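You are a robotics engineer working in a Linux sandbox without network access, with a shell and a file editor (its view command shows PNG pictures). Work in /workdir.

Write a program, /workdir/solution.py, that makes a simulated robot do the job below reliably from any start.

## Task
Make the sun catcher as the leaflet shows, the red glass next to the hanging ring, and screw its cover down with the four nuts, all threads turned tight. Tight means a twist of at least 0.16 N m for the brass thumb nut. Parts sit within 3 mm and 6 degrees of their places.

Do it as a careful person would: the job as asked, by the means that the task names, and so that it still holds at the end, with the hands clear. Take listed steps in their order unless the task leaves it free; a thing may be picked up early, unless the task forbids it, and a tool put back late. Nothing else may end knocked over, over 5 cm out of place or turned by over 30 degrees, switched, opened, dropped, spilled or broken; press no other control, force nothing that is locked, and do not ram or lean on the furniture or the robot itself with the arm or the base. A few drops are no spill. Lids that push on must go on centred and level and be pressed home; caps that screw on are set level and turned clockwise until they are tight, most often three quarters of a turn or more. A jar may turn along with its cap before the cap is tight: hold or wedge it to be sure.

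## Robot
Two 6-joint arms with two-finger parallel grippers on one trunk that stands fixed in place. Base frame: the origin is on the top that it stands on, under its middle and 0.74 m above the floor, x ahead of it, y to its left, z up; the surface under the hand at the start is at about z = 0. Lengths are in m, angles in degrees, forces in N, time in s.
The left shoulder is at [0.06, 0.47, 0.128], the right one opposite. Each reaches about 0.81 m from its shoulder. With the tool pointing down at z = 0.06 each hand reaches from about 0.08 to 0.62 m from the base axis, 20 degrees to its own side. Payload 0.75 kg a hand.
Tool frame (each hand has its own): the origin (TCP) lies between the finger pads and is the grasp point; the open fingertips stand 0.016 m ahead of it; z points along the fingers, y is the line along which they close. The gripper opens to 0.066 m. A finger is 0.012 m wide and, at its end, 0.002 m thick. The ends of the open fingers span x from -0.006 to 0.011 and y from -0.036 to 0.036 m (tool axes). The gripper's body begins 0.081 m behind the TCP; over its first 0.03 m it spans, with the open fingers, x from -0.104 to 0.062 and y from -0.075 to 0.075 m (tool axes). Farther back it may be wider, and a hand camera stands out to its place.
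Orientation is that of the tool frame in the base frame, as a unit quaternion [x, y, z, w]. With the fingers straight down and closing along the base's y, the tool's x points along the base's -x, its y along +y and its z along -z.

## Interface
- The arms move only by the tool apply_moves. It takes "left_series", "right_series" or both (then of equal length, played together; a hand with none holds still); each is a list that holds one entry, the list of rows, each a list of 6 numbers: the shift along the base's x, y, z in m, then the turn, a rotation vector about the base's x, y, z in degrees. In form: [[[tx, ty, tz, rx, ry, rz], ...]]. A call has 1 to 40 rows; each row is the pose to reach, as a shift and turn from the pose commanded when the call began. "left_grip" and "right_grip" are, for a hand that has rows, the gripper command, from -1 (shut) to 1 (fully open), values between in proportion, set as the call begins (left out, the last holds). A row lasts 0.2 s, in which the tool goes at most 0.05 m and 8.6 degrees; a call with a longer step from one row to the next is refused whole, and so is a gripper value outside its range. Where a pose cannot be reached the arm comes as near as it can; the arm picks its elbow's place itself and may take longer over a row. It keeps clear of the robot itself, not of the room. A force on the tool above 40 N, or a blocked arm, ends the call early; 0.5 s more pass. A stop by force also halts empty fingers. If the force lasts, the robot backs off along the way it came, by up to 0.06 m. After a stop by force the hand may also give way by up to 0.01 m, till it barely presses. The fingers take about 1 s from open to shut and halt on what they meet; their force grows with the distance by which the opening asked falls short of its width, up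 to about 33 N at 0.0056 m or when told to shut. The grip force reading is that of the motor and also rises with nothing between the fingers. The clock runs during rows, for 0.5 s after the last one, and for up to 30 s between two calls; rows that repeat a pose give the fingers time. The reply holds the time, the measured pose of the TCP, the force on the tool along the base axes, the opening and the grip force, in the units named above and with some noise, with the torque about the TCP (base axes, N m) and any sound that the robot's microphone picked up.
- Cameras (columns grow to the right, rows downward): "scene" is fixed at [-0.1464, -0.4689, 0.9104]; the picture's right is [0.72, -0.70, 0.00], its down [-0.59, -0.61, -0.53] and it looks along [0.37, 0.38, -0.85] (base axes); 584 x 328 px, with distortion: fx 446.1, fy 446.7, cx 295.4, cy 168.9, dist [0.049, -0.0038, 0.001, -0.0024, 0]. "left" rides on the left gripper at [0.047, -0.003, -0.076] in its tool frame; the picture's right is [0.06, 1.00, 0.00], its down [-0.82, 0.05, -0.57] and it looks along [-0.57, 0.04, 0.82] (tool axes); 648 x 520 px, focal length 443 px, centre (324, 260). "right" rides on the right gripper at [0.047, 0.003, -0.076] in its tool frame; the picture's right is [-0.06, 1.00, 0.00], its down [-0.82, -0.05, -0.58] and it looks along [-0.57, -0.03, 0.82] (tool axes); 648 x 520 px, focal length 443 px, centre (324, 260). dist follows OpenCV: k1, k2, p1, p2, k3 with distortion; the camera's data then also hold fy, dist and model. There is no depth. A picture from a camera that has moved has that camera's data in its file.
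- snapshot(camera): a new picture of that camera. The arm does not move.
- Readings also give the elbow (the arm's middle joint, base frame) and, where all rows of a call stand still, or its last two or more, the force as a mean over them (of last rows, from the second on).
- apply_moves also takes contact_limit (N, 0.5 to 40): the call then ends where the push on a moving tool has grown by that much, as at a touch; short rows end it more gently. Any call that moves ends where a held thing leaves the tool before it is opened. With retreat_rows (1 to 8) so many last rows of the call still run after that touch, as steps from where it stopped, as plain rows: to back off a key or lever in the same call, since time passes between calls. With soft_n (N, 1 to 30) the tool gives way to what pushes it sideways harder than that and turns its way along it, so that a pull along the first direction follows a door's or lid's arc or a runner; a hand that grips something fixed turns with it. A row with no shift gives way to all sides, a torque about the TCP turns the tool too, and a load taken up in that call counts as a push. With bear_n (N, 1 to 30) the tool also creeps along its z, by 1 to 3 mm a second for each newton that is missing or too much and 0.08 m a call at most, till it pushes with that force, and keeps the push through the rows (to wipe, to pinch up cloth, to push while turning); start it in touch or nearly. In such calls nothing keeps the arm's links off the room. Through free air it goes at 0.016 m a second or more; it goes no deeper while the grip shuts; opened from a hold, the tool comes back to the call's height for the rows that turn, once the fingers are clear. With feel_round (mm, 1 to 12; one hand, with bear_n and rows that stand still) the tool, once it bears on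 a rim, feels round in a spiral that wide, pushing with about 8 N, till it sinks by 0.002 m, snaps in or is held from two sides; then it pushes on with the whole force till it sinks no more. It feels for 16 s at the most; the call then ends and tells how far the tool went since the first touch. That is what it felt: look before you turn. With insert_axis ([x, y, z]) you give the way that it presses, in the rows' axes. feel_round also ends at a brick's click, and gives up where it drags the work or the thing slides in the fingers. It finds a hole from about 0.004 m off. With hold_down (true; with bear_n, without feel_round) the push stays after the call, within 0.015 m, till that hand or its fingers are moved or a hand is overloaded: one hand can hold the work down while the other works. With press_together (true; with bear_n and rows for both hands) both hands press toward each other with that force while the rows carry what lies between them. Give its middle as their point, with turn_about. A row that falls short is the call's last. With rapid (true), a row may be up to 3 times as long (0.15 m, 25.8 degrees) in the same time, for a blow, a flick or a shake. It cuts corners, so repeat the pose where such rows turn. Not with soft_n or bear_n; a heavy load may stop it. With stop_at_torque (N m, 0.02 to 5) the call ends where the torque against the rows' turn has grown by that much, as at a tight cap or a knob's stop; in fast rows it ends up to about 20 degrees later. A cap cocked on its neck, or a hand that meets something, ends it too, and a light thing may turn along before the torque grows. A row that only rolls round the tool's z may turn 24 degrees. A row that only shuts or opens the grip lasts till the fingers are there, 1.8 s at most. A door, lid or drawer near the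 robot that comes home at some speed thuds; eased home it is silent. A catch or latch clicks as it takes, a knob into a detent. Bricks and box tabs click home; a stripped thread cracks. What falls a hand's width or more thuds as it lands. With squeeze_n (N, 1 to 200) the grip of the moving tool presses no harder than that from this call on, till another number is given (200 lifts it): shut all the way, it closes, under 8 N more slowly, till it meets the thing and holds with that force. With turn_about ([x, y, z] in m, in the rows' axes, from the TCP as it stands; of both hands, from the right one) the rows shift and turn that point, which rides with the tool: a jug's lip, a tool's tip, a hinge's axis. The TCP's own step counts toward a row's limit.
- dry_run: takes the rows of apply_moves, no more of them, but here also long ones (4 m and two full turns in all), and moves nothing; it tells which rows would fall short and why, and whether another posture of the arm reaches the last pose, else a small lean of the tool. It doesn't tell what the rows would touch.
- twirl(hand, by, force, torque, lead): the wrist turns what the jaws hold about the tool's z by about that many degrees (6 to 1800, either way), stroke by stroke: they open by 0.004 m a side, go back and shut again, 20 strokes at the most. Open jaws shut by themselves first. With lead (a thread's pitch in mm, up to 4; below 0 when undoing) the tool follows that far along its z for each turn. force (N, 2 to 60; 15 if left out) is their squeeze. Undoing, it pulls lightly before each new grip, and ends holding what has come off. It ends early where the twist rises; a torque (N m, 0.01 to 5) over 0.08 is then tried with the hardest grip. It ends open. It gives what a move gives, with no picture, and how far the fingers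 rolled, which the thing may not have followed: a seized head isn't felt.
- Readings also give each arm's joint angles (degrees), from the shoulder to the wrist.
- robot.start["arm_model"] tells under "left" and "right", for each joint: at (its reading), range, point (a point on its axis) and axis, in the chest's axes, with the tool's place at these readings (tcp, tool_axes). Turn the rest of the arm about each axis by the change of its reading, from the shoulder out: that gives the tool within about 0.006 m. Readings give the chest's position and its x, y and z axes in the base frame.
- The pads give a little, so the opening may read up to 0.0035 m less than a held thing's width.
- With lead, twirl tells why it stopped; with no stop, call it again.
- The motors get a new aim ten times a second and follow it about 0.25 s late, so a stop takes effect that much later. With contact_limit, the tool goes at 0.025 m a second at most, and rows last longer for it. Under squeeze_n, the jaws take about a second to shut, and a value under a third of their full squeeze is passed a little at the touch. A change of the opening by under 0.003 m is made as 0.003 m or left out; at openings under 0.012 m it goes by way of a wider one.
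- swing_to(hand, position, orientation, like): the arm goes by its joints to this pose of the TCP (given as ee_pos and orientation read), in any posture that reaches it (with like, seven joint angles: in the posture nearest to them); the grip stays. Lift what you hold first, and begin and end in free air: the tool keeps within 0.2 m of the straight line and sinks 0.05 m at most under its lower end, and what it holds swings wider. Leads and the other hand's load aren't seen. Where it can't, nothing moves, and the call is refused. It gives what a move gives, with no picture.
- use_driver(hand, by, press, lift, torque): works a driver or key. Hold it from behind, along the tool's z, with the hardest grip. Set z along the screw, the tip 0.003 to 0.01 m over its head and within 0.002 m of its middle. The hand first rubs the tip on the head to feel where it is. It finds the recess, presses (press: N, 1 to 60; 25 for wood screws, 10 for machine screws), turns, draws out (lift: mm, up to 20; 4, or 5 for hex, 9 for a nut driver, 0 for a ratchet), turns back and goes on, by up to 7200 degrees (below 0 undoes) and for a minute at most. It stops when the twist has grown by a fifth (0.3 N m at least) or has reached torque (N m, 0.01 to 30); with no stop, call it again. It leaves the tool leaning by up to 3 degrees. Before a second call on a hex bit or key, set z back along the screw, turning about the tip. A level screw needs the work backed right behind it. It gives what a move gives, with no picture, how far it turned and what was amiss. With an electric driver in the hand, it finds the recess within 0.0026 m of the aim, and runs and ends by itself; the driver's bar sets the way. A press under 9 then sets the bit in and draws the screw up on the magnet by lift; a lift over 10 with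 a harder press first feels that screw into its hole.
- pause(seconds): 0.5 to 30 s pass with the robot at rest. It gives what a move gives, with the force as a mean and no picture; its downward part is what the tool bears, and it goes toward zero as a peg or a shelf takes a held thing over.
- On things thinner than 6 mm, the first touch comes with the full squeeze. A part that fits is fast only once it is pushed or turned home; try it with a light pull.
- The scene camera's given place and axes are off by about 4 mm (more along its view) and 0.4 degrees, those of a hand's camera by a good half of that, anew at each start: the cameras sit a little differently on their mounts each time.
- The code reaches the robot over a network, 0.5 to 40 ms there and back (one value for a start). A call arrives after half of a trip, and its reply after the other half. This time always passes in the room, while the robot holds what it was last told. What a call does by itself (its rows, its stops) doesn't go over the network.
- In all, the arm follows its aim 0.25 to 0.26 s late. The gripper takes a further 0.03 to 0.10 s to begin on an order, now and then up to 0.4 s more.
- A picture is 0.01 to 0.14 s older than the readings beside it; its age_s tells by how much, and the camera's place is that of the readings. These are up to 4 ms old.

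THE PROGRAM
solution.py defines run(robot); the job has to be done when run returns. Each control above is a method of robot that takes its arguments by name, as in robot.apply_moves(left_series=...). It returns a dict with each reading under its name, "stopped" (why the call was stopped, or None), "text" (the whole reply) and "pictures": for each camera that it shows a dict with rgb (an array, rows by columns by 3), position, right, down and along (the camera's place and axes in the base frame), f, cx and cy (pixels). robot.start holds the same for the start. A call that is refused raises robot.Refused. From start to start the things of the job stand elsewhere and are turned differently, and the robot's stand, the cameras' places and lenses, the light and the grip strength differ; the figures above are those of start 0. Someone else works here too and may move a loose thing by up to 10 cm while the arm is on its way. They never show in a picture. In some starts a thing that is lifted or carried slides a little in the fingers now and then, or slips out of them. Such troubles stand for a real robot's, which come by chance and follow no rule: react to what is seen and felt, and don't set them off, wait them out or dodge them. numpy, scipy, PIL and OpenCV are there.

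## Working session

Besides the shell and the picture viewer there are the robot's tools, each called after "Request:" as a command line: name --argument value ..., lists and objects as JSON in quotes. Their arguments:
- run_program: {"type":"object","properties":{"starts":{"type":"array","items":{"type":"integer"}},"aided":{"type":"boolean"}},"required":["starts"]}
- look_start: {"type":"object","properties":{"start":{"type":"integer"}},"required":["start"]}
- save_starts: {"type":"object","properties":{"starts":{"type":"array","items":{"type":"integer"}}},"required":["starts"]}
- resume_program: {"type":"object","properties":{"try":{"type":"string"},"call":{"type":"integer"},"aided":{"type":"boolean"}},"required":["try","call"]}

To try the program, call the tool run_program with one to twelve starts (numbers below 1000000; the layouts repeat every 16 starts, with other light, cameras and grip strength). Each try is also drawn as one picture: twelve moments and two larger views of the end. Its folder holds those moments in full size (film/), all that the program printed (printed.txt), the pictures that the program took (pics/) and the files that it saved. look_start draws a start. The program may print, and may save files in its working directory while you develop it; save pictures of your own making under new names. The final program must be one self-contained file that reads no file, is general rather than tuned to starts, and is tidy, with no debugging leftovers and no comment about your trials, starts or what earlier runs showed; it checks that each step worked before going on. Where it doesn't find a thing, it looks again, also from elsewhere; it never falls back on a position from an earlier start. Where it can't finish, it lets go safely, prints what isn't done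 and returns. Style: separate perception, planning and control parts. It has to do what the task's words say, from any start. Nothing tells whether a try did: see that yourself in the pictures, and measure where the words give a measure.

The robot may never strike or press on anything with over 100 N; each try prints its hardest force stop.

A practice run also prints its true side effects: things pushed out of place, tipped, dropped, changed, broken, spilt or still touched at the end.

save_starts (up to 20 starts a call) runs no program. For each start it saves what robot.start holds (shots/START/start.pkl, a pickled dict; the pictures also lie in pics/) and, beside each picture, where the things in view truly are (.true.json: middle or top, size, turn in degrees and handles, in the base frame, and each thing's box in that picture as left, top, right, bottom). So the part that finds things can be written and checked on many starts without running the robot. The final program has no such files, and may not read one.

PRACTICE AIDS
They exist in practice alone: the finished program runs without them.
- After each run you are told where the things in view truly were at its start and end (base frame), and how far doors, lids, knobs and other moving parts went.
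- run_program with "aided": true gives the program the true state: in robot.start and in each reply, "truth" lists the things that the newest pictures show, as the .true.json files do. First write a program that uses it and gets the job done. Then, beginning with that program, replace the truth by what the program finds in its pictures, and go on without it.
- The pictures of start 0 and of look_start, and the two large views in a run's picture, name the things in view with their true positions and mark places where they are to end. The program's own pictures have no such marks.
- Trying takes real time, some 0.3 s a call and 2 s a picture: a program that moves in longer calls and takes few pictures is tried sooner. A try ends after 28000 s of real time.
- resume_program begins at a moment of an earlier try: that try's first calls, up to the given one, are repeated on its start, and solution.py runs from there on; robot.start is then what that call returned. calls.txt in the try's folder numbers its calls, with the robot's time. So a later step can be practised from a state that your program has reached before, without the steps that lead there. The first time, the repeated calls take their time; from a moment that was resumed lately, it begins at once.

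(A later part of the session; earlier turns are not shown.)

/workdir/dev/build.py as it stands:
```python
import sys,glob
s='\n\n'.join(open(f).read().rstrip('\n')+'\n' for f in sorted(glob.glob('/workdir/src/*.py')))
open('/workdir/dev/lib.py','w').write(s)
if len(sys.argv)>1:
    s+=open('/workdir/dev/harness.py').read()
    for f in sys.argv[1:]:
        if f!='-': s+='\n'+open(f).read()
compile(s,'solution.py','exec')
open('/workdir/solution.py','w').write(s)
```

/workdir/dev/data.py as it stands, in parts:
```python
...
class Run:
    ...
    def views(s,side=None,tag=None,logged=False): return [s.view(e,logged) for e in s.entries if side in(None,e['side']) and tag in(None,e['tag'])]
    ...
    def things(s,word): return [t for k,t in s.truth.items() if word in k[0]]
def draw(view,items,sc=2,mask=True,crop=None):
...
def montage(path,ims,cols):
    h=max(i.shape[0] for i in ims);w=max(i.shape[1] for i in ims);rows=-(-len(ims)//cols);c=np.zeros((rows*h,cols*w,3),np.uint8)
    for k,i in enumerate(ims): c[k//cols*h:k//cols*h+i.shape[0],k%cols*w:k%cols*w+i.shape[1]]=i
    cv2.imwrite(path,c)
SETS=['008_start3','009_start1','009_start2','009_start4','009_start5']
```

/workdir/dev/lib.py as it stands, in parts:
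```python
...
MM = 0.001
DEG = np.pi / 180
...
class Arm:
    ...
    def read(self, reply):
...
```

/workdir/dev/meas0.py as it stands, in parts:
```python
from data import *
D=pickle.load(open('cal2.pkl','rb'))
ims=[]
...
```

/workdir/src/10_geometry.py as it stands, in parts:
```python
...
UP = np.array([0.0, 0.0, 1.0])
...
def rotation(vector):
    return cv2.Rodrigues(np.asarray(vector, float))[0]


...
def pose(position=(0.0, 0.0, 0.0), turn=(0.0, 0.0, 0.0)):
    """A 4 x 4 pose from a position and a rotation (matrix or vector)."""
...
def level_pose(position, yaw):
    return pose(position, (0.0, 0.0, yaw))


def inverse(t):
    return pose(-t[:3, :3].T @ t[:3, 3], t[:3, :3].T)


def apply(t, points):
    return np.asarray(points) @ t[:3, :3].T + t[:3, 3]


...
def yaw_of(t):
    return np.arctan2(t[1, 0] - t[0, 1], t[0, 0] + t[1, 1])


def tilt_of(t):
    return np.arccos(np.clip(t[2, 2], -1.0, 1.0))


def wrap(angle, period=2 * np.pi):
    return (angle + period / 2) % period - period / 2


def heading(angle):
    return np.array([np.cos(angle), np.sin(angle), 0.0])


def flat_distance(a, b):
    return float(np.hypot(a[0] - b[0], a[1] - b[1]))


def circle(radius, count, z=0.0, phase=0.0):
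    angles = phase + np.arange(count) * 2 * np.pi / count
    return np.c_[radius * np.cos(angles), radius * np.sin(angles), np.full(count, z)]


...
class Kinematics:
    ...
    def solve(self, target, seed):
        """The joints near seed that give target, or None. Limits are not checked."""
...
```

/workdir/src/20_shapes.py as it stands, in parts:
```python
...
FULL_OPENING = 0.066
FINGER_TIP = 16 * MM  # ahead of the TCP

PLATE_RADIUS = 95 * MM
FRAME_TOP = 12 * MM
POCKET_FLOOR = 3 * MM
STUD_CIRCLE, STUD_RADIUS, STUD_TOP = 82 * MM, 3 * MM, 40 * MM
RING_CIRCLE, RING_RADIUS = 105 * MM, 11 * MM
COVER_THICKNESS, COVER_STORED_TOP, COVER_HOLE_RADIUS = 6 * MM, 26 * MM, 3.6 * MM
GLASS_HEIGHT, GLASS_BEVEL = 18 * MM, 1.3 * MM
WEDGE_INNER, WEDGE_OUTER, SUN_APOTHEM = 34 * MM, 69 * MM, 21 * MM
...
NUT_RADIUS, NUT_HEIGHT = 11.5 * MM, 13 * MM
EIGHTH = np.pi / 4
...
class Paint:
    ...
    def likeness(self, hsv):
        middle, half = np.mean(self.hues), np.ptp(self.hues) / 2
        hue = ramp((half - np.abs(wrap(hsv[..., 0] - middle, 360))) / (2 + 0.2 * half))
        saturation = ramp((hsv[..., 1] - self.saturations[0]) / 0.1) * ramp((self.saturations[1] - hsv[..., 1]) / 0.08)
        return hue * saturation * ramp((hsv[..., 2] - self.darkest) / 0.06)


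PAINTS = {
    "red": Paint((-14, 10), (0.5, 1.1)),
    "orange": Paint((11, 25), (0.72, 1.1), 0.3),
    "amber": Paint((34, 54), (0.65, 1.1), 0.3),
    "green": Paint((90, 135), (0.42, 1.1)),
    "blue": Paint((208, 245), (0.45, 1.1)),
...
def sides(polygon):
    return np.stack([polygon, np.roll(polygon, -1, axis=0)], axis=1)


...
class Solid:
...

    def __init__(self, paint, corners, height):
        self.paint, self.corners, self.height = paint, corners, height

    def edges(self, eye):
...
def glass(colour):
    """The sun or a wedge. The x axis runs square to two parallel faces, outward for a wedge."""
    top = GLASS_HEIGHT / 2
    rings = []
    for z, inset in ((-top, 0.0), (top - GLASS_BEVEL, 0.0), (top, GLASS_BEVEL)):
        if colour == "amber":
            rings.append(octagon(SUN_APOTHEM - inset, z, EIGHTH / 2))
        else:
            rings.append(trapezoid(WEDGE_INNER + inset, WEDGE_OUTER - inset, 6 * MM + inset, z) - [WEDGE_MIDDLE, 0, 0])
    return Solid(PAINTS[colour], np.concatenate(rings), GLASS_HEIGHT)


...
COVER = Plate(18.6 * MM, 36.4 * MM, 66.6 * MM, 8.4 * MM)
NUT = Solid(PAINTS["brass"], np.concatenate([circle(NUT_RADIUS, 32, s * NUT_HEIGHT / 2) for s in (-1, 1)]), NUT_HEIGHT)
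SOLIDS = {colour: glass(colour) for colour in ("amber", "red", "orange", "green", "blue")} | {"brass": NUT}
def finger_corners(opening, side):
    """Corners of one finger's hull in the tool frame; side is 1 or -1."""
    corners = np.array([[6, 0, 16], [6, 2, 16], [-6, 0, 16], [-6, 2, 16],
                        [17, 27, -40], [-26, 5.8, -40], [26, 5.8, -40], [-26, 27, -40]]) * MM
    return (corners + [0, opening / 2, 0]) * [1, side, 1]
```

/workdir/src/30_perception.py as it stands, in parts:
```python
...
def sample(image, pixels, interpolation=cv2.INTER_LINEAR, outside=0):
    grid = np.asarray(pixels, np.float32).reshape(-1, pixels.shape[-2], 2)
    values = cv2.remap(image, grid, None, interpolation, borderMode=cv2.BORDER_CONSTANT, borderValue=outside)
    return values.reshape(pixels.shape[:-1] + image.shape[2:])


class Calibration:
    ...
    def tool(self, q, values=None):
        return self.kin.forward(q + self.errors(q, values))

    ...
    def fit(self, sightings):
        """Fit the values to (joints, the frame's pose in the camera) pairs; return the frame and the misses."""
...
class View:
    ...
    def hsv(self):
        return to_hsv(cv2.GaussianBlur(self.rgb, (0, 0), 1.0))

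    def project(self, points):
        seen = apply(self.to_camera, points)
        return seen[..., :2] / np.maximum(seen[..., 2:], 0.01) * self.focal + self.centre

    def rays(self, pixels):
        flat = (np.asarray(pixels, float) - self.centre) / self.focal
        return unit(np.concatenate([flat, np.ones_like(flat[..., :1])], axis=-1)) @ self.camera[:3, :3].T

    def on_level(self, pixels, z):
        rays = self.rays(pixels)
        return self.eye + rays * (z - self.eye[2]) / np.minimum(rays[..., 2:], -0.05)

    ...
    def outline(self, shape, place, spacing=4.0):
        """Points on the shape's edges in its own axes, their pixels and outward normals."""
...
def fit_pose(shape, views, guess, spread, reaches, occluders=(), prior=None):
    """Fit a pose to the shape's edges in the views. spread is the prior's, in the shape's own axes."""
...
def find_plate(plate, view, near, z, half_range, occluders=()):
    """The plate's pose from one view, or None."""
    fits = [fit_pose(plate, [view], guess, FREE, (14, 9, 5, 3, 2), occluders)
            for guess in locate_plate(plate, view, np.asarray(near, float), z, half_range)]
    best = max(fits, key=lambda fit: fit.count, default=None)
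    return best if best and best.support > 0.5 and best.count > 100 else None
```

View /workdir/dev/a.png

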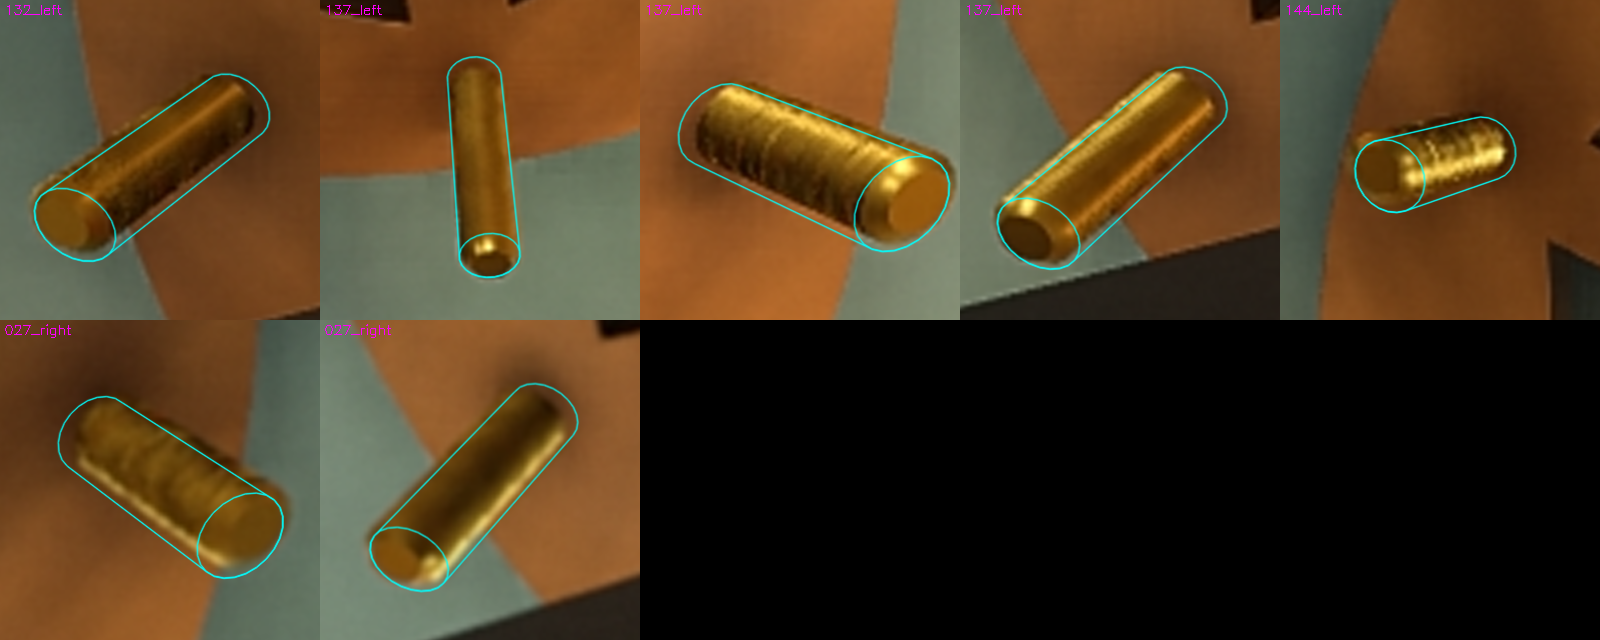

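View /workdir/dev/b.png

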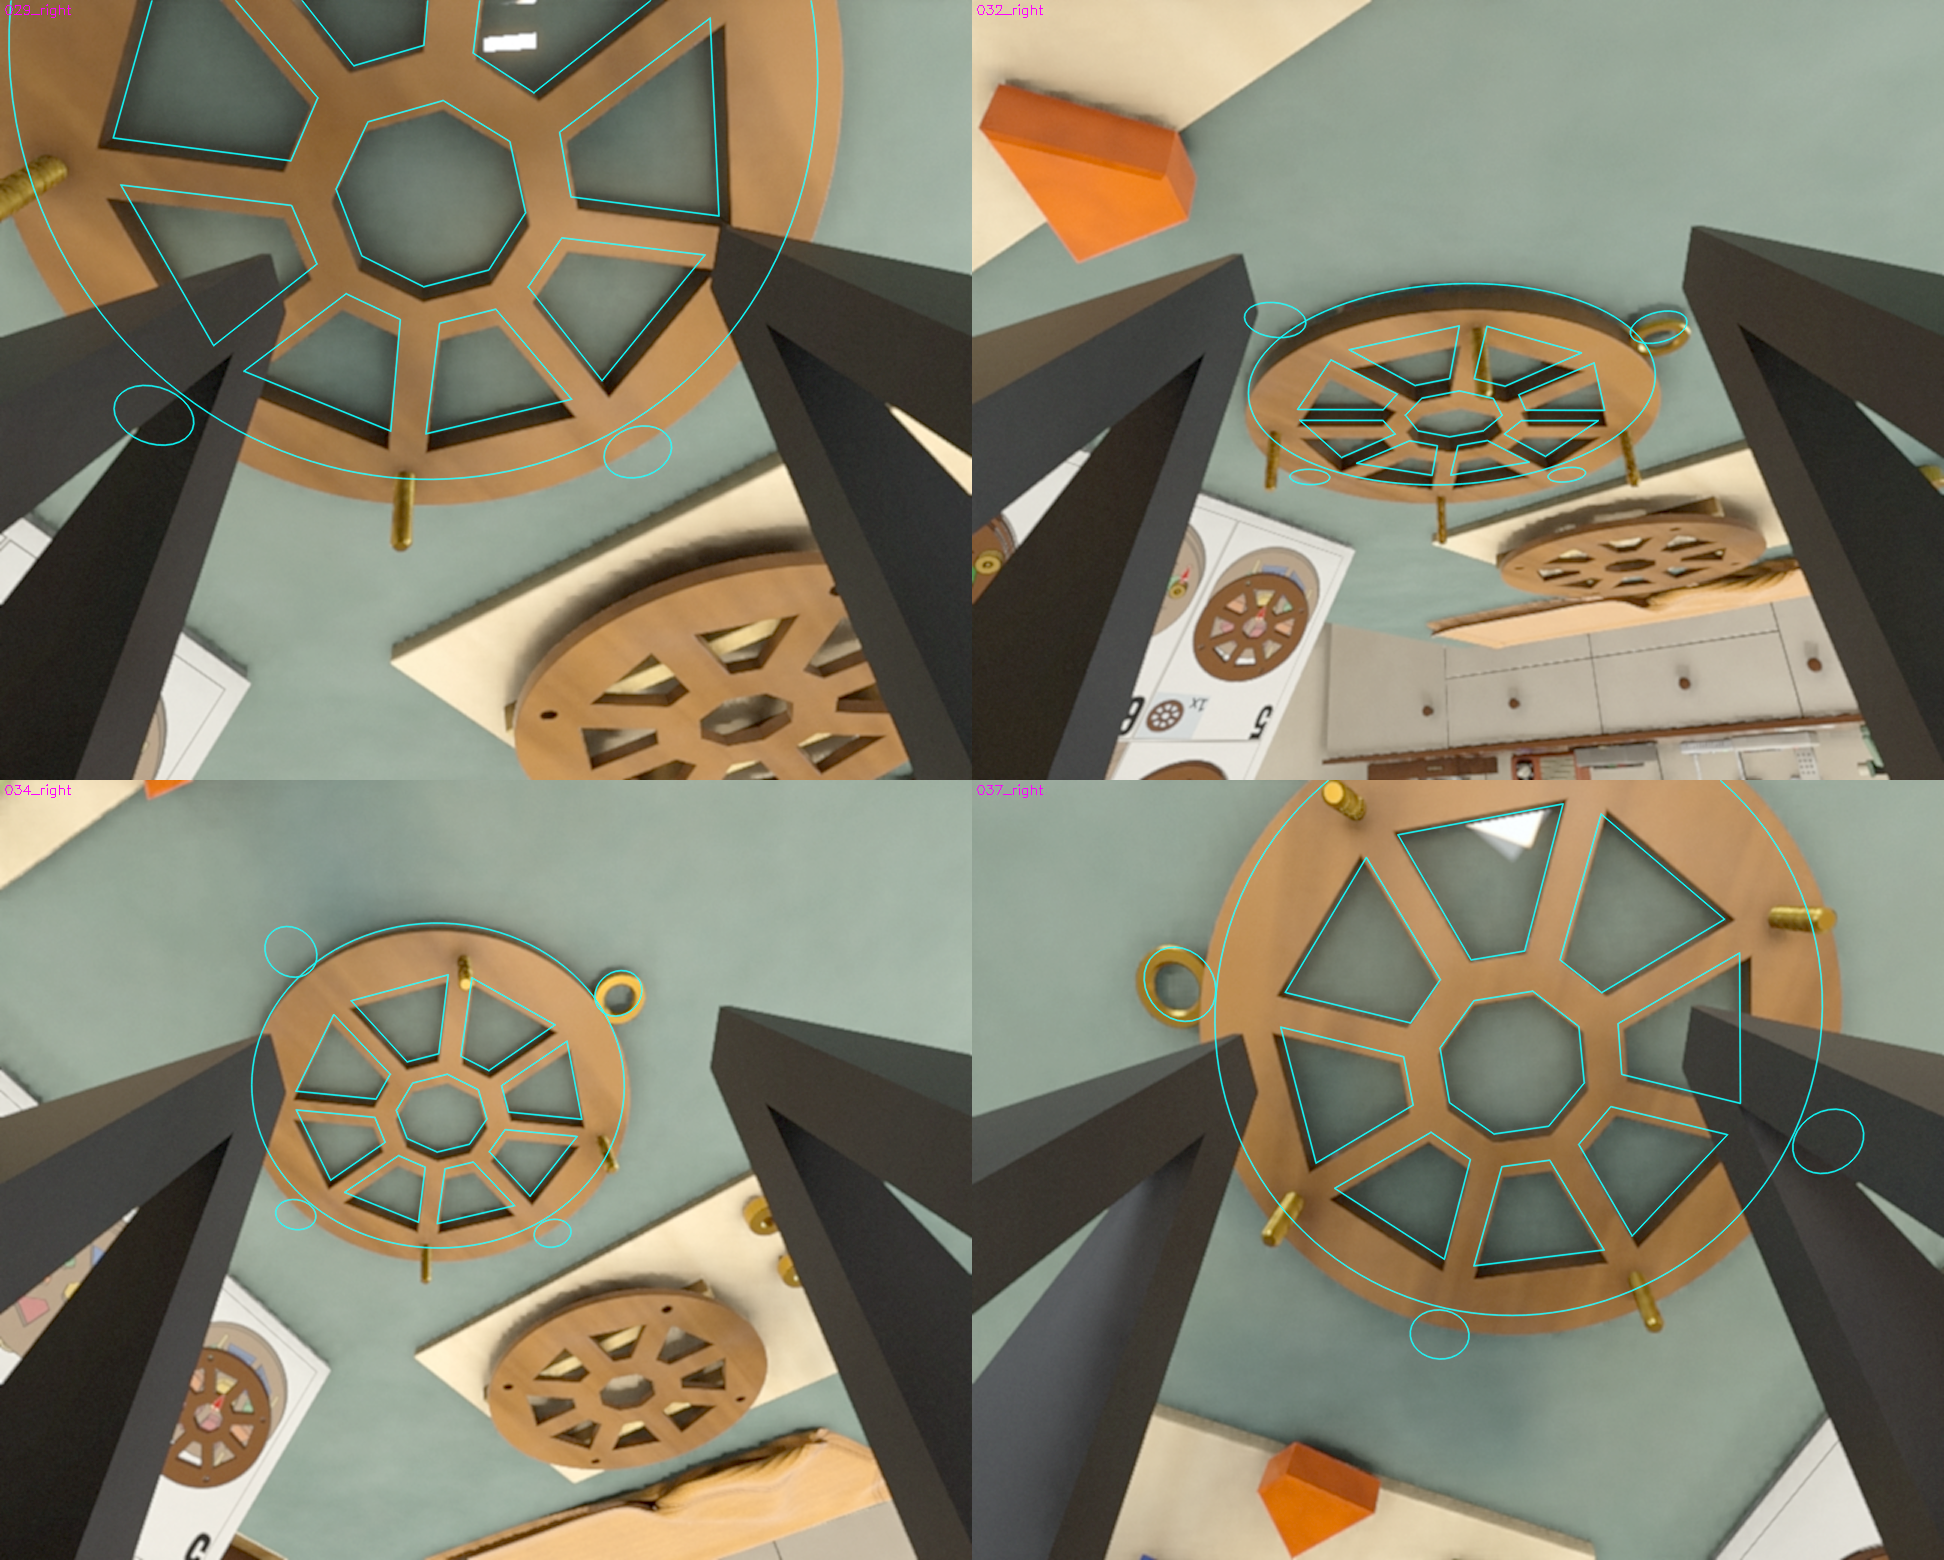

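```bash
cd /workdir/dev; cat > meas1.py <<'E'
from data import *
D=pickle.load(open('cal2.pkl','rb'))
ims=[];H=[]
for n in SETS:
    R=Run(n);side='left';R.cal[side].values=D[n,side][0];R.cal[side].fitted=True
    C=R.things('cover')[0]
    for v in R.views(side,'close')+R.views(side,'survey'):
        f=find_plate(COVER,v,C['centre'],.026,.04) if flat_distance(v.eye,C['centre'])<.12 else None
        if f is None: continue
        print(n,v.file,'%.2f %.2f'%(f.in_sight,f.support),f.position*1e3,'tilt %.2f'%(tilt_of(f.place)/DEG))
        for k in range(8):
            c=heading(k*EIGHTH)*.0825;u=v.project(apply(f.place,c))
            if not(20<u[0]<628 and 20<u[1]<500) or v.fingers[int(u[1]),int(u[0])] or np.linalg.norm(apply(f.place,c)-v.eye)>.2: continue
            if v.hsv[int(u[1]),int(u[0]),2]>.33: continue
            class Hole:
                paint=PAINTS['wood']
                def __init__(s,r): s.r=r
                def edges(s,eye): return sides(circle(s.r,24)[::-1])
            best=max(((fit_pose(Hole(r),[v],f.place@pose(c,(0,0,k*EIGHTH)),[.002,.002,1e-5,1e-4,1e-4,1e-4],(4,3,2)),r) for r in np.arange(3,4.6,.1)*MM),key=lambda a:a[0].support-a[0].covariance[0,0]*1e7)
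            p=apply(inverse(f.place@pose((0,0,0),(0,0,k*EIGHTH))),best[0].position);H.append([*p[:2]*1e3,best[1]*1e3,best[0].support])
            ims.append(draw(v,[(Hole(best[1]),best[0].place)],6,False,(u,20)))
print(np.array(H),np.median(H,0))
montage('a.png',ims[:12],6)
E
python meas1.py
cat > fing2.py <<'E'
from data import *
D=pickle.load(open('cal2.pkl','rb'));ims=[]
for n in SETS[1:]:
  for side in('left','right'):
    R=Run(n);R.cal[side].values=D[n,side][0];R.cal[side].fitted=True
    V=R.views(side,'fing')[:5];A=[]
    for sg in(-1,1):
      rows=[]
      for v in V:
        # far corner: largest inward bulge; near corner: topmost point
        m=(cv2.GaussianBlur(cv2.resize(v.rgb.max(2),None,fx=4,fy=4,interpolation=cv2.INTER_CUBIC),(0,0),2)<68)
        u=v.project(apply(v.tool,[.0035,sg*v.opening/2,.016]));x0,y0=int((u[0]-25)*4),int((u[1]-45)*4)
        sub=cv2.morphologyEx(m[y0:y0+360,x0:x0+200].astype(np.uint8),cv2.MORPH_OPEN,np.ones((5,5)))
        k,l,st,_=cv2.connectedComponentsWithStats(sub);ys,xs=np.nonzero(l==1+st[1:,4].argmax())
        P=np.c_[xs+x0+.5,ys+y0+.5]/4-.5
        top=P[np.argmin(P[:,1]+sg*.6*P[:,0])]
        d=v.rays(top)@v.tool[:3,:3];o=apply(inverse(v.tool),v.eye)-[0,sg*v.opening/2,0]
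        rows.append((o,d))
      r=least_squares(lambda X:np.concatenate([np.cross(X-o,d) for o,d in rows])*1e3,[0,0,.016],loss='cauchy',f_scale=.2)
      A.append(r.x*1e3)
    print(n,side,np.array(A).round(1).tolist())
    ims.append(draw(V[2],[(sides(np.array([[9,0,16],[9,2,16],[-2,2,16],[-2,0,16]])*MM*[1,sg,1]+[0,sg*V[2].opening/2,0]),V[2].tool) for sg in(-1,1)],2,False,((324,190),110)))
montage('b.png',[(255*(i/255)**.6).astype(np.uint8) for i in ims],4)
E
python fing2.py
```

```text
008_start3 122_left.png 0.64 0.79 [319.61 269.57  25.84] tilt 0.38
008_start3 125_left.png 0.58 0.78 [319.9  269.46  26.08] tilt 0.20
008_start3 089_left.png 0.53 0.86 [319.   268.38  27.  ] tilt 0.86
008_start3 101_left.png 0.63 0.91 [319.14 268.5   26.88] tilt 0.60
009_start1 144_left.png 0.66 0.82 [375.44 259.52  26.64] tilt 0.31
009_start1 147_left.png 0.66 0.76 [375.44 259.5   26.71] tilt 0.17
009_start1 112_left.png 0.85 0.94 [375.16 258.34  26.89] tilt 0.42
009_start2 146_left.png 0.66 0.81 [368.61 274.32  24.17] tilt 0.04
009_start2 148_left.png 0.63 0.81 [368.76 274.04  24.43] tilt 0.21
009_start2 114_left.png 0.82 0.90 [368.48 276.6   23.27] tilt 0.34
009_start4 145_left.png 0.64 0.78 [377.36 293.01  26.31] tilt 0.32
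009_start4 147_left.png 0.61 0.78 [377.2  292.95  26.37] tilt 0.17
009_start4 112_left.png 0.84 0.91 [377.13 292.06  25.86] tilt 0.30
009_start5 146_left.png 0.64 0.79 [378.35 264.78  25.12] tilt 0.06
009_start5 148_left.png 0.63 0.75 [378.15 264.12  25.19] tilt 0.21
009_start5 113_left.png 0.78 0.93 [377.65 264.83  24.75] tilt 0.37
[[83.1  -0.19  3.8   1.  ]
 [83.15  0.11  3.7   1.  ]
 [83.31 -0.11  3.4   0.14]
 [83.18  0.01  3.7   1.  ]
 [82.99  0.15  3.7   0.92]
 [83.17 -0.02  3.5   1.  ]
 [83.12 -0.1   3.8   1.  ]
 [83.05  0.09  3.9   1.  ]
 [83.14 -0.24  3.8   1.  ]
 [83.04 -0.1   3.7   1.  ]
 [83.15 -0.16  3.8   1.  ]
 [83.14 -0.23  3.8   1.  ]
 [83.14 -0.17  3.7   0.92]
 [83.15 -0.26  3.8   1.  ]] [83.14 -0.1   3.75  1.  ]
009_start1 left [[8.5, -0.2, 17.2], [8.1, 0.1, 16.8]]
009_start1 right [[14.9, 6.0, -0.7], [8.8, 0.2, 15.6]]
009_start2 left [[8.5, -0.0, 17.7], [8.3, 0.1, 17.4]]
009_start2 right [[8.1, -0.1, 17.8], [8.3, 0.5, 18.0]]
009_start4 left [[8.5, -0.1, 16.8], [8.4, 0.2, 16.5]]
009_start4 right [[7.8, 5.4, 19.9], [16.7, -5.9, -3.3]]
009_start5 left [[8.8, -0.1, 16.7], [8.5, -0.1, 16.7]]
009_start5 right [[8.5, -0.1, 17.1], [8.2, 0.5, 17.2]]
```

View /workdir/dev/a.png

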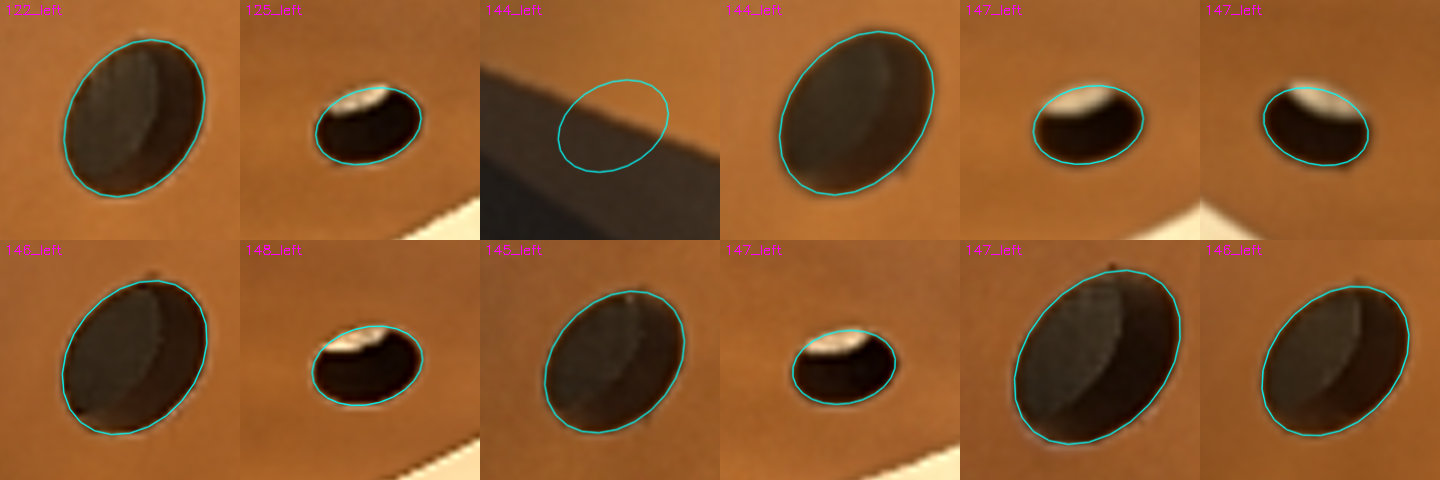

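View /workdir/dev/b.png

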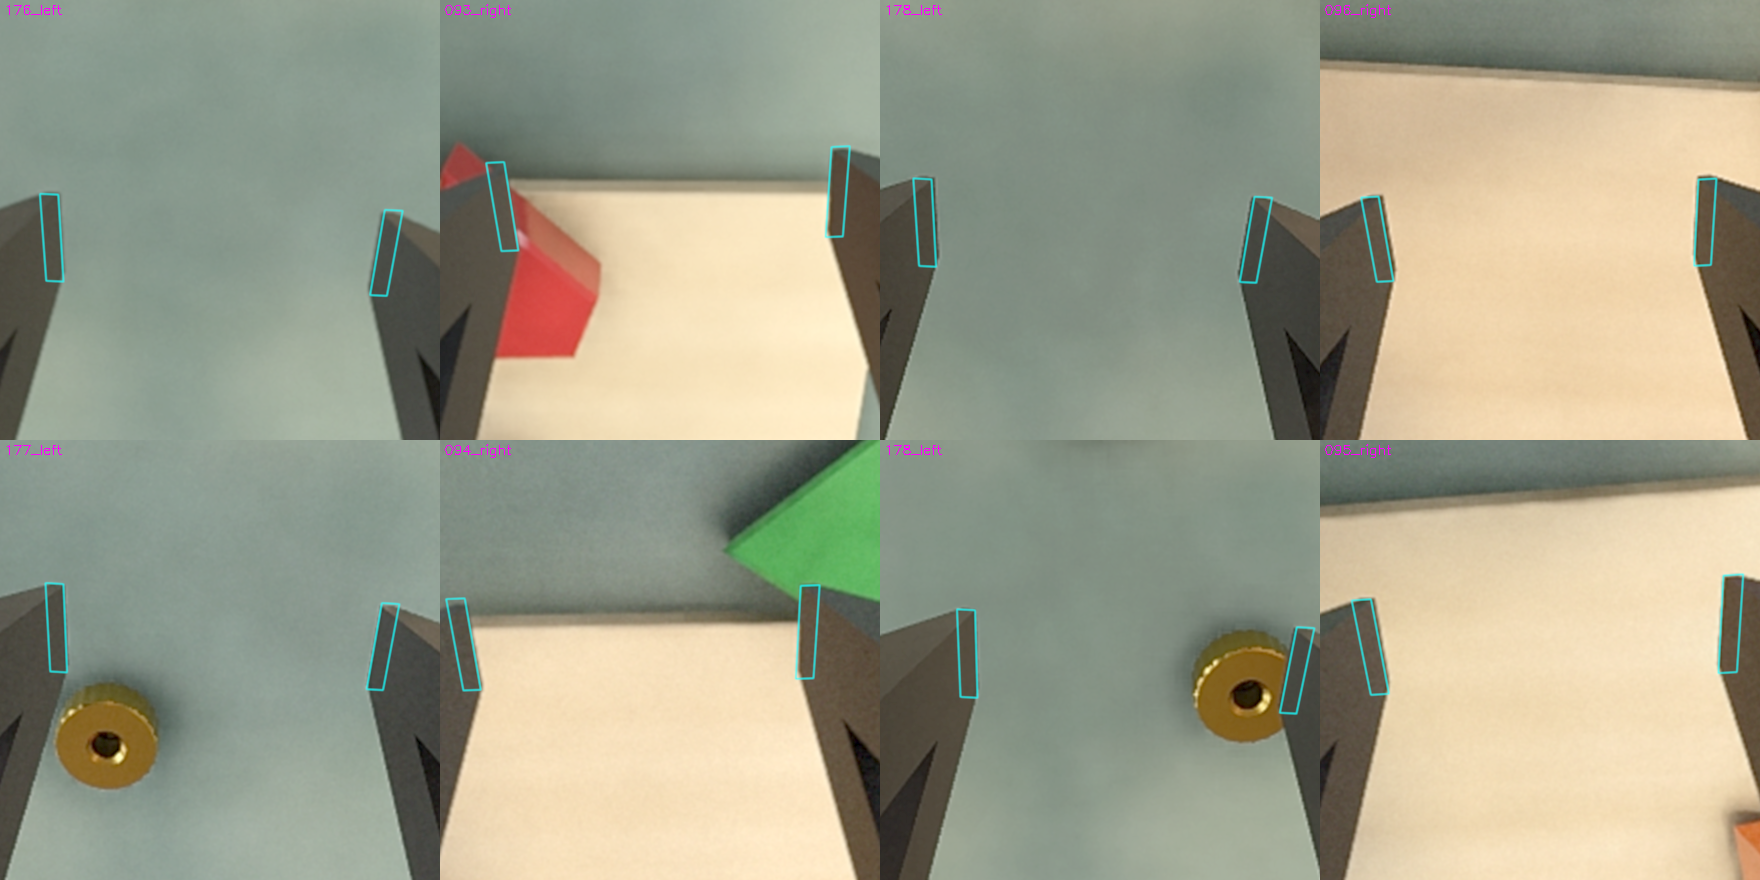

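```bash
cd /workdir; python - <<'E'
s=open('src/20_shapes.py').read()
s=s.replace('= 82 * MM, 3 * MM','= 83 * MM, 3 * MM').replace('3.6 * MM\nGLASS','3.75 * MM\nGLASS')
s=s.replace('''FINGER_TIP = 16 * MM  # ahead of the TCP
''','''FINGER_TIP = 16 * MM  # ahead of the TCP
PAD_MIDDLE = 3 * MM  # along the tool's x
''')
s=s.replace('''    corners = np.array([[6, 0, 16], [6, 2, 16], [-6, 0, 16], [-6, 2, 16],
                        [17, 27, -40], [-26, 5.8, -40], [26, 5.8, -40], [-26, 27, -40]]) * MM''','''    corners = np.array([[9, 0, 16], [9, 2, 16], [-2, 0, 16], [-2, 2, 16],
                        [20, 6, -40], [20, 27, -40], [-22.5, 6, -40], [-22.5, 27, -40]]) * MM''')
s=s.replace('''    def __init__(self, paint, corners, height):
        self.paint, self.corners, self.height = paint, corners, height
''','''    def __init__(self, paint, corners, turns):
        """turns are rough guesses at its yaw, one of which is near whichever way it lies."""
        self.paint, self.corners, self.turns = paint, corners, turns
        self.height = np.ptp(corners[:, 2])
        self.area = cv2.contourArea(cv2.convexHull(corners[:, :2].astype(np.float32)))
''')
s=s.replace("np.concatenate(rings), GLASS_HEIGHT)","np.concatenate(rings), np.radians(np.arange(0, 45 if colour == \"amber\" else 360, 15)))")
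s=s.replace("for s in (-1, 1)]), NUT_HEIGHT)","for s in (-1, 1)]), [0.0])")
open('src/20_shapes.py','w').write(s)
E
cat >> src/30_perception.py <<'E'


@dataclass
class Blob:
    """A patch of one paint. size is its area over that of the part; cut says that some is out of sight."""

    pixel: np.ndarray
    position: np.ndarray
    size: float
    cut: bool
    hull: np.ndarray


def find_blobs(view, solid, z=0.012):
    mask = (solid.paint.likeness(view.hsv) > 0.5).astype(np.uint8) * (1 - view.fingers)
    mask = cv2.morphologyEx(cv2.morphologyEx(mask, cv2.MORPH_OPEN, np.ones((3, 3))), cv2.MORPH_CLOSE, np.ones((5, 5)))
    rim = cv2.dilate(view.fingers, np.ones((5, 5)), borderValue=1)
    blobs = []
    for contour in cv2.findContours(mask, cv2.RETR_EXTERNAL, cv2.CHAIN_APPROX_NONE)[0]:
        hull = cv2.convexHull(contour)
        moments = cv2.moments(hull)
        if moments["m00"] < 60 or cv2.contourArea(contour) < 0.25 * moments["m00"]:
            continue
        pixel = np.array([moments["m10"], moments["m01"]]) / moments["m00"]
        position = view.on_level(pixel, z)
        seen = apply(view.to_camera, position)
        area = moments["m00"] * seen[2] ** 3 / np.linalg.norm(seen) / view.focal ** 2
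        cut = rim[contour[:, 0, 1], contour[:, 0, 0]].mean() > 0.08
        blobs.append(Blob(pixel, position, area / solid.area, cut, hull))
    return blobs


def nearest_blob(view, solid, near, radius):
    blobs = [b for b in find_blobs(view, solid, near[2]) if 0.3 < b.size < 3.2 and flat_distance(b.position, near) < radius]
    return min(blobs, key=lambda b: flat_distance(b.position, near), default=None)


def crossing(views, pixels, z):
    """The point nearest to the pixels' rays, drawn a little toward the height z."""
    matrix, vector = 0.02 * np.outer(UP, UP), 0.02 * z * UP
    for view, pixel in zip(views, pixels):
        ray = view.rays(pixel)
        across = np.eye(3) - np.outer(ray, ray)
        matrix, vector = matrix + across, vector + across @ view.eye
    return np.linalg.solve(matrix, vector)


def contrast(solid, view, likeness, place):
    """How much better the paint fits just inside the outline than just outside."""
    _, pixels, normals = view.outline(solid, place, 10.0)
    inside, outside = sample(likeness, np.stack([pixels - 3 * normals, pixels + 3 * normals]))
    return float(np.mean(inside - outside))


LYING = np.r_[[10 * MM] * 3, 15 * DEG, 15 * DEG, 30 * DEG]
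TILTS = [np.zeros(3)] + [heading(k * np.pi / 3) * 22 * DEG for k in range(6)]


def find_solid(solid, views, near, radius, occluders=()):
    """The pose of a loose part that lies within radius of near, or None."""
    sightings = [(view, blob) for view in views if (blob := nearest_blob(view, solid, near, radius))]
    if not sightings:
        return None
    views = [view for view, _ in sightings]
    middle = crossing(views, [blob.pixel for _, blob in sightings], near[2])
    maps = [cv2.GaussianBlur(solid.paint.likeness(view.hsv).astype(np.float32), (0, 0), 3) for view in views]
    centroid = np.r_[solid.corners[:, :2].mean(axis=0) + np.ptp(solid.corners[:, 0]) * 0.08 * (len(solid.turns) > 3) * np.array([1, 0]), 0]
    guesses = [pose(middle, rotation(tilt) @ rotation(yaw * UP)) @ pose(-centroid) for yaw in solid.turns for tilt in TILTS]
    guesses.sort(key=lambda g: -sum(contrast(solid, view, likeness, g) for view, likeness in zip(views, maps)))
    fits = [fit_pose(solid, views, guess, LYING, (12, 8, 5, 3, 2), occluders) for guess in guesses[:6]]
    return max(fits, key=lambda fit: fit.count)
E
cat > dev/sol0.py <<'E'
from data import *
D=pickle.load(open('cal2.pkl','rb'));ims=[]
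for n in SETS:
    R=Run(n)
    for side in('right','left'):
        R.cal[side].values=D[n,side][0];R.cal[side].fitted=True
        F=R.things('frame')[0];fr=D[n,side][2]
        # true world -> this arm's world: turn about the shoulder
        Fc=np.array(F['centre']);best=min((np.linalg.norm((Fc-heading(F['yaw']*DEG+k*np.pi/2)*.0105-R.kin[side].shoulder)[:2])-np.linalg.norm((fr[:3,3]-R.kin[side].shoulder)[:2]))**2 for k in(1,))
        a=wrap(yaw_of(fr)-F['yaw']*DEG);sh=R.kin[side].shoulder*[1,1,0];c=Fc-heading(F['yaw']*DEG-np.pi/2)*.0105
        d0,d1=c-sh,fr[:3,3]-sh;a=np.arctan2(d1[1],d1[0])-np.arctan2(d0[1],d0[0]);W=pose(sh)@level_pose((0,0,0),a)@pose(-sh)
        print(n,side,'radial err %.1f'%((np.hypot(*d1[:2])-np.hypot(*d0[:2]))*1e3),'turn %.2f'%(a/DEG))
        V=R.views(side,'close')
        for t in R.things('nut' if side=='left' else 'glass '):
            if 'board' in t['name']: continue
            kind=t['name'].split()[0];c=apply(W,t['centre'])
            vs=[v for v in V if flat_distance(v.tool[:3,3],c)<.05]
            vs=sorted(vs,key=lambda v:abs(flat_distance(v.tool[:3,3],c)-(.035 if c[0]>.4 else .015)))[:2]
            t0=time.time();f=find_solid(SOLIDS[kind],vs,np.r_[c[:2]+[.004,-.004],.012],.03)
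            if f is None: print(kind,'none',len(vs));continue
            print('  %-6s n%d vis %.2f sup %.2f'%(kind,len(vs),f.in_sight,f.support),'d',(f.position-c)*1e3,'tilt %.1f/%d'%(tilt_of(f.place)/DEG,t['tilt']),'yaw %.1f'%(wrap(yaw_of(f.place)-a-t['yaw']*DEG,{'amber':EIGHTH,'brass':1e-9}.get(kind,2*np.pi))/DEG),'sd',np.sqrt(np.diag(f.covariance))*U,'%.1fs'%(time.time()-t0))
            if n in sys.argv: ims+=[draw(v,[(SOLIDS[kind],f.place)],2,True,(v.project(f.position),75)) for v in vs]
if ims: montage('a.png',ims,6)
E
python dev/build.py && cd dev && python sol0.py 008_start3
```

```text
008_start3 right radial err 1.7 turn -2.89
  amber  n2 vis 1.00 sup 0.96 d [-4.55  5.91 -1.11] tilt 14.4/14 yaw 3.4 sd [0.29 0.29 0.31 0.36 0.37 0.22] 0.1s
  orange n2 vis 1.00 sup 0.89 d [-6.84 11.18 -1.36] tilt 17.0/16 yaw 1.4 sd [0.31 0.29 0.34 0.34 0.44 0.23] 0.1s
  red    n2 vis 1.00 sup 0.83 d [-3.78  9.95 -1.76] tilt 21.3/20 yaw 0.9 sd [0.3  0.29 0.35 0.49 0.36 0.14] 0.1s
  red    n2 vis 1.00 sup 0.94 d [-13.12  -3.68  -1.11] tilt 0.4/0 yaw 2.6 sd [0.29 0.29 0.33 0.33 0.48 0.12] 0.1s
  orange n2 vis 0.87 sup 0.95 d [-8.44 10.84 -2.75] tilt 5.1/0 yaw 3.1 sd [0.29 0.29 0.39 0.38 0.43 0.12] 0.1s
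  green  n2 vis 1.00 sup 0.92 d [-12.82   0.1   -1.25] tilt 1.0/0 yaw 2.0 sd [0.29 0.29 0.36 0.33 0.39 0.12] 0.1s
  blue   n2 vis 1.00 sup 0.59 d [-9.34  7.32 -1.4 ] tilt 1.3/0 yaw 1.6 sd [0.31 0.3  0.46 0.55 0.55 0.17] 0.1s
  blue   n2 vis 1.00 sup 0.92 d [-6.91  1.81 -1.12] tilt 19.6/21 yaw 0.2 sd [0.28 0.29 0.33 0.59 0.38 0.1 ] 0.1s
  green  n1 vis 1.00 sup 0.80 d [-9.39 11.69 -2.91] tilt 21.1/20 yaw 0.8 sd [0.12 0.35 0.34 0.58 0.45 0.3 ] 0.1s
008_start3 left radial err 11.9 turn 3.48
  brass  n2 vis 1.00 sup 0.68 d [-3.02 -0.37 -3.55] tilt 8.5/0 yaw 0.0 sd [0.29 0.31 0.6  0.77 0.9  2.82] 0.1s
  brass  n2 vis 1.00 sup 0.77 d [-6.87  3.76 -3.83] tilt 10.2/0 yaw -0.0 sd [0.29 0.31 0.68 0.52 0.87 2.58] 0.1s
  brass  n2 vis 1.00 sup 0.76 d [-7.67  3.59 -4.98] tilt 9.2/0 yaw -0.0 sd [0.31 0.3  0.69 0.69 0.71 2.39] 0.1s
  brass  n1 vis 1.00 sup 0.98 d [ -0.73  -6.61 -10.81] tilt 22.3/0 yaw 0.0 sd [0.14 0.11 1.16 0.86 0.97 3.89] 0.0s
009_start1 right radial err 15.3 turn -0.36
  amber  n2 vis 1.00 sup 0.91 d [-2.52 10.79 -1.17] tilt 1.6/0 yaw 2.0 sd [0.29 0.29 0.31 0.38 0.42 0.21] 0.1s
  orange n2 vis 1.00 sup 0.80 d [-7.55 11.37  0.18] tilt 1.0/0 yaw 1.3 sd [0.29 0.29 0.33 0.36 0.46 0.14] 0.1s
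  red    n2 vis 1.00 sup 0.65 d [-1.59 12.57 -0.77] tilt 0.6/0 yaw 1.8 sd [0.36 0.29 0.48 0.54 0.39 0.17] 0.1s
  red    n2 vis 1.00 sup 0.54 d [-5.57  8.17 -1.06] tilt 1.4/0 yaw 1.4 sd [0.31 0.29 0.42 0.76 0.37 0.21] 0.1s
  orange n1 vis 1.00 sup 0.95 d [-3.45 14.22 -0.06] tilt 1.5/0 yaw 1.2 sd [0.14 0.11 0.31 0.52 0.89 0.23] 0.1s
  green  n2 vis 1.00 sup 0.92 d [-8.9   6.95 -0.53] tilt 1.1/0 yaw 1.2 sd [0.29 0.29 0.36 0.4  0.43 0.13] 0.1s
  blue   n2 vis 1.00 sup 0.62 d [-4.44 10.09 -1.43] tilt 0.6/0 yaw 1.3 sd [0.34 0.3  0.48 0.43 0.49 0.17] 0.1s
blue none 0
  green  n2 vis 0.64 sup 0.70 d [-5.9  14.48  0.13] tilt 8.5/0 yaw 1.8 sd [0.37 0.3  0.57 0.48 1.03 0.25] 0.1s
009_start1 left radial err 11.6 turn 1.74
  brass  n2 vis 1.00 sup 0.70 d [-3.77 -1.85 -3.95] tilt 11.7/0 yaw -0.0 sd [0.3  0.31 0.68 0.72 0.86 2.63] 0.1s
  brass  n2 vis 1.00 sup 0.73 d [-4.46 -5.96 -4.11] tilt 11.3/0 yaw 0.0 sd [0.3  0.31 0.61 0.63 0.8  2.69] 0.1s
  brass  n2 vis 1.00 sup 0.71 d [-6.82 -8.36 -3.34] tilt 11.3/0 yaw -0.0 sd [0.31 0.29 0.58 0.72 0.66 2.58] 0.1s
  brass  n2 vis 1.00 sup 0.72 d [-8.31 -8.06 -3.76] tilt 11.8/0 yaw 0.0 sd [0.29 0.32 0.66 0.59 0.98 2.59] 0.1s
009_start2 right radial err -6.5 turn 2.97
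  amber  n2 vis 1.00 sup 0.94 d [  0.42 -10.67   0.51] tilt 24.6/23 yaw -0.0 sd [0.28 0.29 0.31 0.4  0.34 0.21] 0.1s
  orange n2 vis 1.00 sup 0.98 d [  9.55 -11.24  -0.5 ] tilt 1.4/0 yaw -2.3 sd [0.29 0.29 0.32 0.44 0.34 0.1 ] 0.1s
  red    n2 vis 1.00 sup 0.92 d [  4.45 -16.75  -0.59] tilt 0.4/0 yaw -3.4 sd [0.29 0.29 0.34 0.52 0.38 0.12] 0.1s
  red    n2 vis 1.00 sup 0.97 d [ 7.6   2.59 -1.73] tilt 0.5/0 yaw -2.3 sd [0.29 0.29 0.34 0.31 0.48 0.12] 0.1s
  orange n2 vis 1.00 sup 0.79 d [  7.35 -13.95   0.11] tilt 3.8/0 yaw -2.0 sd [0.29 0.29 0.35 0.47 0.38 0.13] 0.1s
  green  n2 vis 1.00 sup 0.78 d [10.39 -5.3  -0.34] tilt 18.1/21 yaw -2.8 sd [0.29 0.3  0.36 0.57 0.55 0.15] 0.1s
  blue   n2 vis 1.00 sup 0.59 d [  4.7  -12.09   0.02] tilt 0.3/0 yaw -2.4 sd [0.33 0.32 0.48 0.5  0.8  0.16] 0.1s
  blue   n1 vis 1.00 sup 1.00 d [ 0.34 -2.16 -0.34] tilt 2.3/0 yaw -3.0 sd [0.1  0.14 0.36 0.98 0.89 0.19] 0.1s
  green  n2 vis 1.00 sup 0.89 d [ 11.92 -16.45  -0.09] tilt 19.7/20 yaw -2.7 sd [0.3  0.3  0.34 0.47 0.46 0.19] 0.1s
009_start2 left radial err -15.9 turn -1.08
  brass  n2 vis 1.00 sup 0.76 d [ 5.87  6.21 -4.25] tilt 7.7/0 yaw 0.0 sd [0.29 0.31 0.58 0.6  0.83 2.61] 0.1s
  brass  n2 vis 1.00 sup 0.77 d [ 5.66  3.64 -4.13] tilt 7.2/0 yaw 0.0 sd [0.3  0.31 0.6  0.66 0.78 2.7 ] 0.1s
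  brass  n2 vis 1.00 sup 0.79 d [ 7.73  6.26 -4.88] tilt 2.2/0 yaw 0.0 sd [0.31 0.3  0.46 0.58 0.76 2.45] 0.1s
  brass  n2 vis 1.00 sup 0.81 d [ 8.33  1.3  -2.21] tilt 9.2/0 yaw 0.0 sd [0.29 0.32 0.65 0.51 0.85 2.44] 0.1s
009_start4 right radial err -6.2 turn 2.39
  amber  n2 vis 1.00 sup 0.90 d [ 9.59 -5.58 -1.68] tilt 1.2/0 yaw -2.6 sd [0.29 0.29 0.31 0.36 0.34 0.22] 0.1s
  orange n2 vis 1.00 sup 0.82 d [13.21 -7.28 -1.05] tilt 2.6/0 yaw -1.6 sd [0.29 0.29 0.37 0.41 0.58 0.16] 0.1s
  red    n2 vis 0.82 sup 0.77 d [11.09 -9.76 -2.77] tilt 8.2/0 yaw -1.8 sd [0.29 0.29 0.36 0.58 1.04 0.14] 0.1s
  red    n2 vis 1.00 sup 0.91 d [11.7   3.3  -0.31] tilt 0.5/0 yaw -1.4 sd [0.29 0.29 0.33 0.33 0.47 0.12] 0.1s
  orange n2 vis 1.00 sup 0.93 d [ 11.21 -12.02  -1.14] tilt 22.5/21 yaw -1.6 sd [0.29 0.33 0.33 0.36 0.32 0.2 ] 0.1s
  green  n2 vis 1.00 sup 0.89 d [12.85 -2.72  0.22] tilt 14.9/17 yaw -0.9 sd [0.29 0.28 0.33 0.33 0.33 0.09] 0.1s
  blue   n2 vis 1.00 sup 0.62 d [ 8.85 -9.86 -1.53] tilt 1.8/0 yaw -1.9 sd [0.33 0.3  0.43 0.4  1.01 0.17] 0.1s
  blue   n2 vis 1.00 sup 0.84 d [ 6.94 -4.91 -1.3 ] tilt 1.7/0 yaw -1.3 sd [0.31 0.29 0.39 0.42 0.46 0.14] 0.1s
  green  n2 vis 1.00 sup 0.87 d [ 13.58 -11.05  -1.44] tilt 1.4/0 yaw -0.9 sd [0.3  0.29 0.37 0.48 0.42 0.14] 0.1s
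009_start4 left radial err -13.9 turn -1.32
  brass  n2 vis 1.00 sup 0.73 d [ 4.35  5.09 -3.77] tilt 9.4/0 yaw 0.0 sd [0.29 0.32 0.62 0.75 0.83 2.79] 0.1s
  brass  n2 vis 1.00 sup 0.75 d [ 6.97  1.04 -3.37] tilt 9.3/0 yaw 0.0 sd [0.3  0.3  0.63 0.74 0.81 2.6 ] 0.1s
  brass  n2 vis 1.00 sup 0.77 d [ 7.42  2.34 -4.45] tilt 7.4/0 yaw 0.0 sd [0.31 0.3  0.62 0.85 0.72 2.61] 0.1s
  brass  n2 vis 1.00 sup 0.82 d [ 9.4   1.96 -3.99] tilt 8.9/0 yaw -0.0 sd [0.29 0.31 0.73 0.6  0.85 2.46] 0.1s
009_start5 right radial err -7.3 turn 1.01
  amber  n2 vis 1.00 sup 0.95 d [  6.41 -11.48  -1.26] tilt 22.3/22 yaw -0.8 sd [0.28 0.29 0.3  0.3  0.29 0.19] 0.1s
  orange n2 vis 1.00 sup 0.79 d [13.66 -8.67 -1.28] tilt 22.6/22 yaw -2.2 sd [0.31 0.3  0.34 0.29 0.24 0.14] 0.1s
  red    n2 vis 0.77 sup 0.76 d [ 10.83 -13.13  -3.97] tilt 9.2/0 yaw -1.3 sd [0.33 0.29 0.48 0.66 1.62 0.13] 0.1s
  red    n2 vis 1.00 sup 0.92 d [12.82 -4.79 -0.31] tilt 0.5/0 yaw -1.1 sd [0.29 0.29 0.32 0.37 0.34 0.1 ] 0.1s
  orange n2 vis 1.00 sup 0.87 d [  9.1  -15.78  -1.74] tilt 16.7/16 yaw -1.0 sd [0.29 0.31 0.32 0.38 0.27 0.16] 0.1s
  green  n2 vis 1.00 sup 0.99 d [10.35 -4.04 -0.59] tilt 0.8/0 yaw -1.4 sd [0.29 0.29 0.32 0.42 0.34 0.09] 0.1s
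  blue   n2 vis 1.00 sup 0.48 d [ 6.46 -8.45 -1.97] tilt 4.5/0 yaw -114.6 sd [0.3  0.31 0.53 0.59 1.09 0.16] 0.1s
  blue   n1 vis 1.00 sup 0.98 d [ 7.44 -3.51 -0.31] tilt 1.1/0 yaw -1.9 sd [0.13 0.11 0.39 0.78 0.58 0.15] 0.1s
  green  n2 vis 1.00 sup 0.89 d [ 13.99 -15.99  -2.42] tilt 16.8/15 yaw -2.7 sd [0.29 0.31 0.32 0.39 0.32 0.18] 0.1s
009_start5 left radial err -10.4 turn -1.78
  brass  n2 vis 1.00 sup 0.80 d [ 8.65 -1.69 -3.92] tilt 6.8/0 yaw -0.0 sd [0.31 0.3  0.6  0.71 0.66 2.55] 0.1s
  brass  n2 vis 1.00 sup 0.82 d [ 8.35  5.53 -5.95] tilt 4.5/0 yaw -0.0 sd [0.31 0.29 0.5  0.67 0.6  2.58] 0.1s
  brass  n2 vis 1.00 sup 0.77 d [10.85  2.71 -3.28] tilt 8.4/0 yaw -0.0 sd [0.29 0.31 0.66 0.57 0.87 2.57] 0.1s
  brass  n2 vis 1.00 sup 0.79 d [12.85  1.59 -3.06] tilt 10.0/0 yaw 0.0 sd [0.3  0.31 0.65 0.62 0.85 2.57] 0.1s
```

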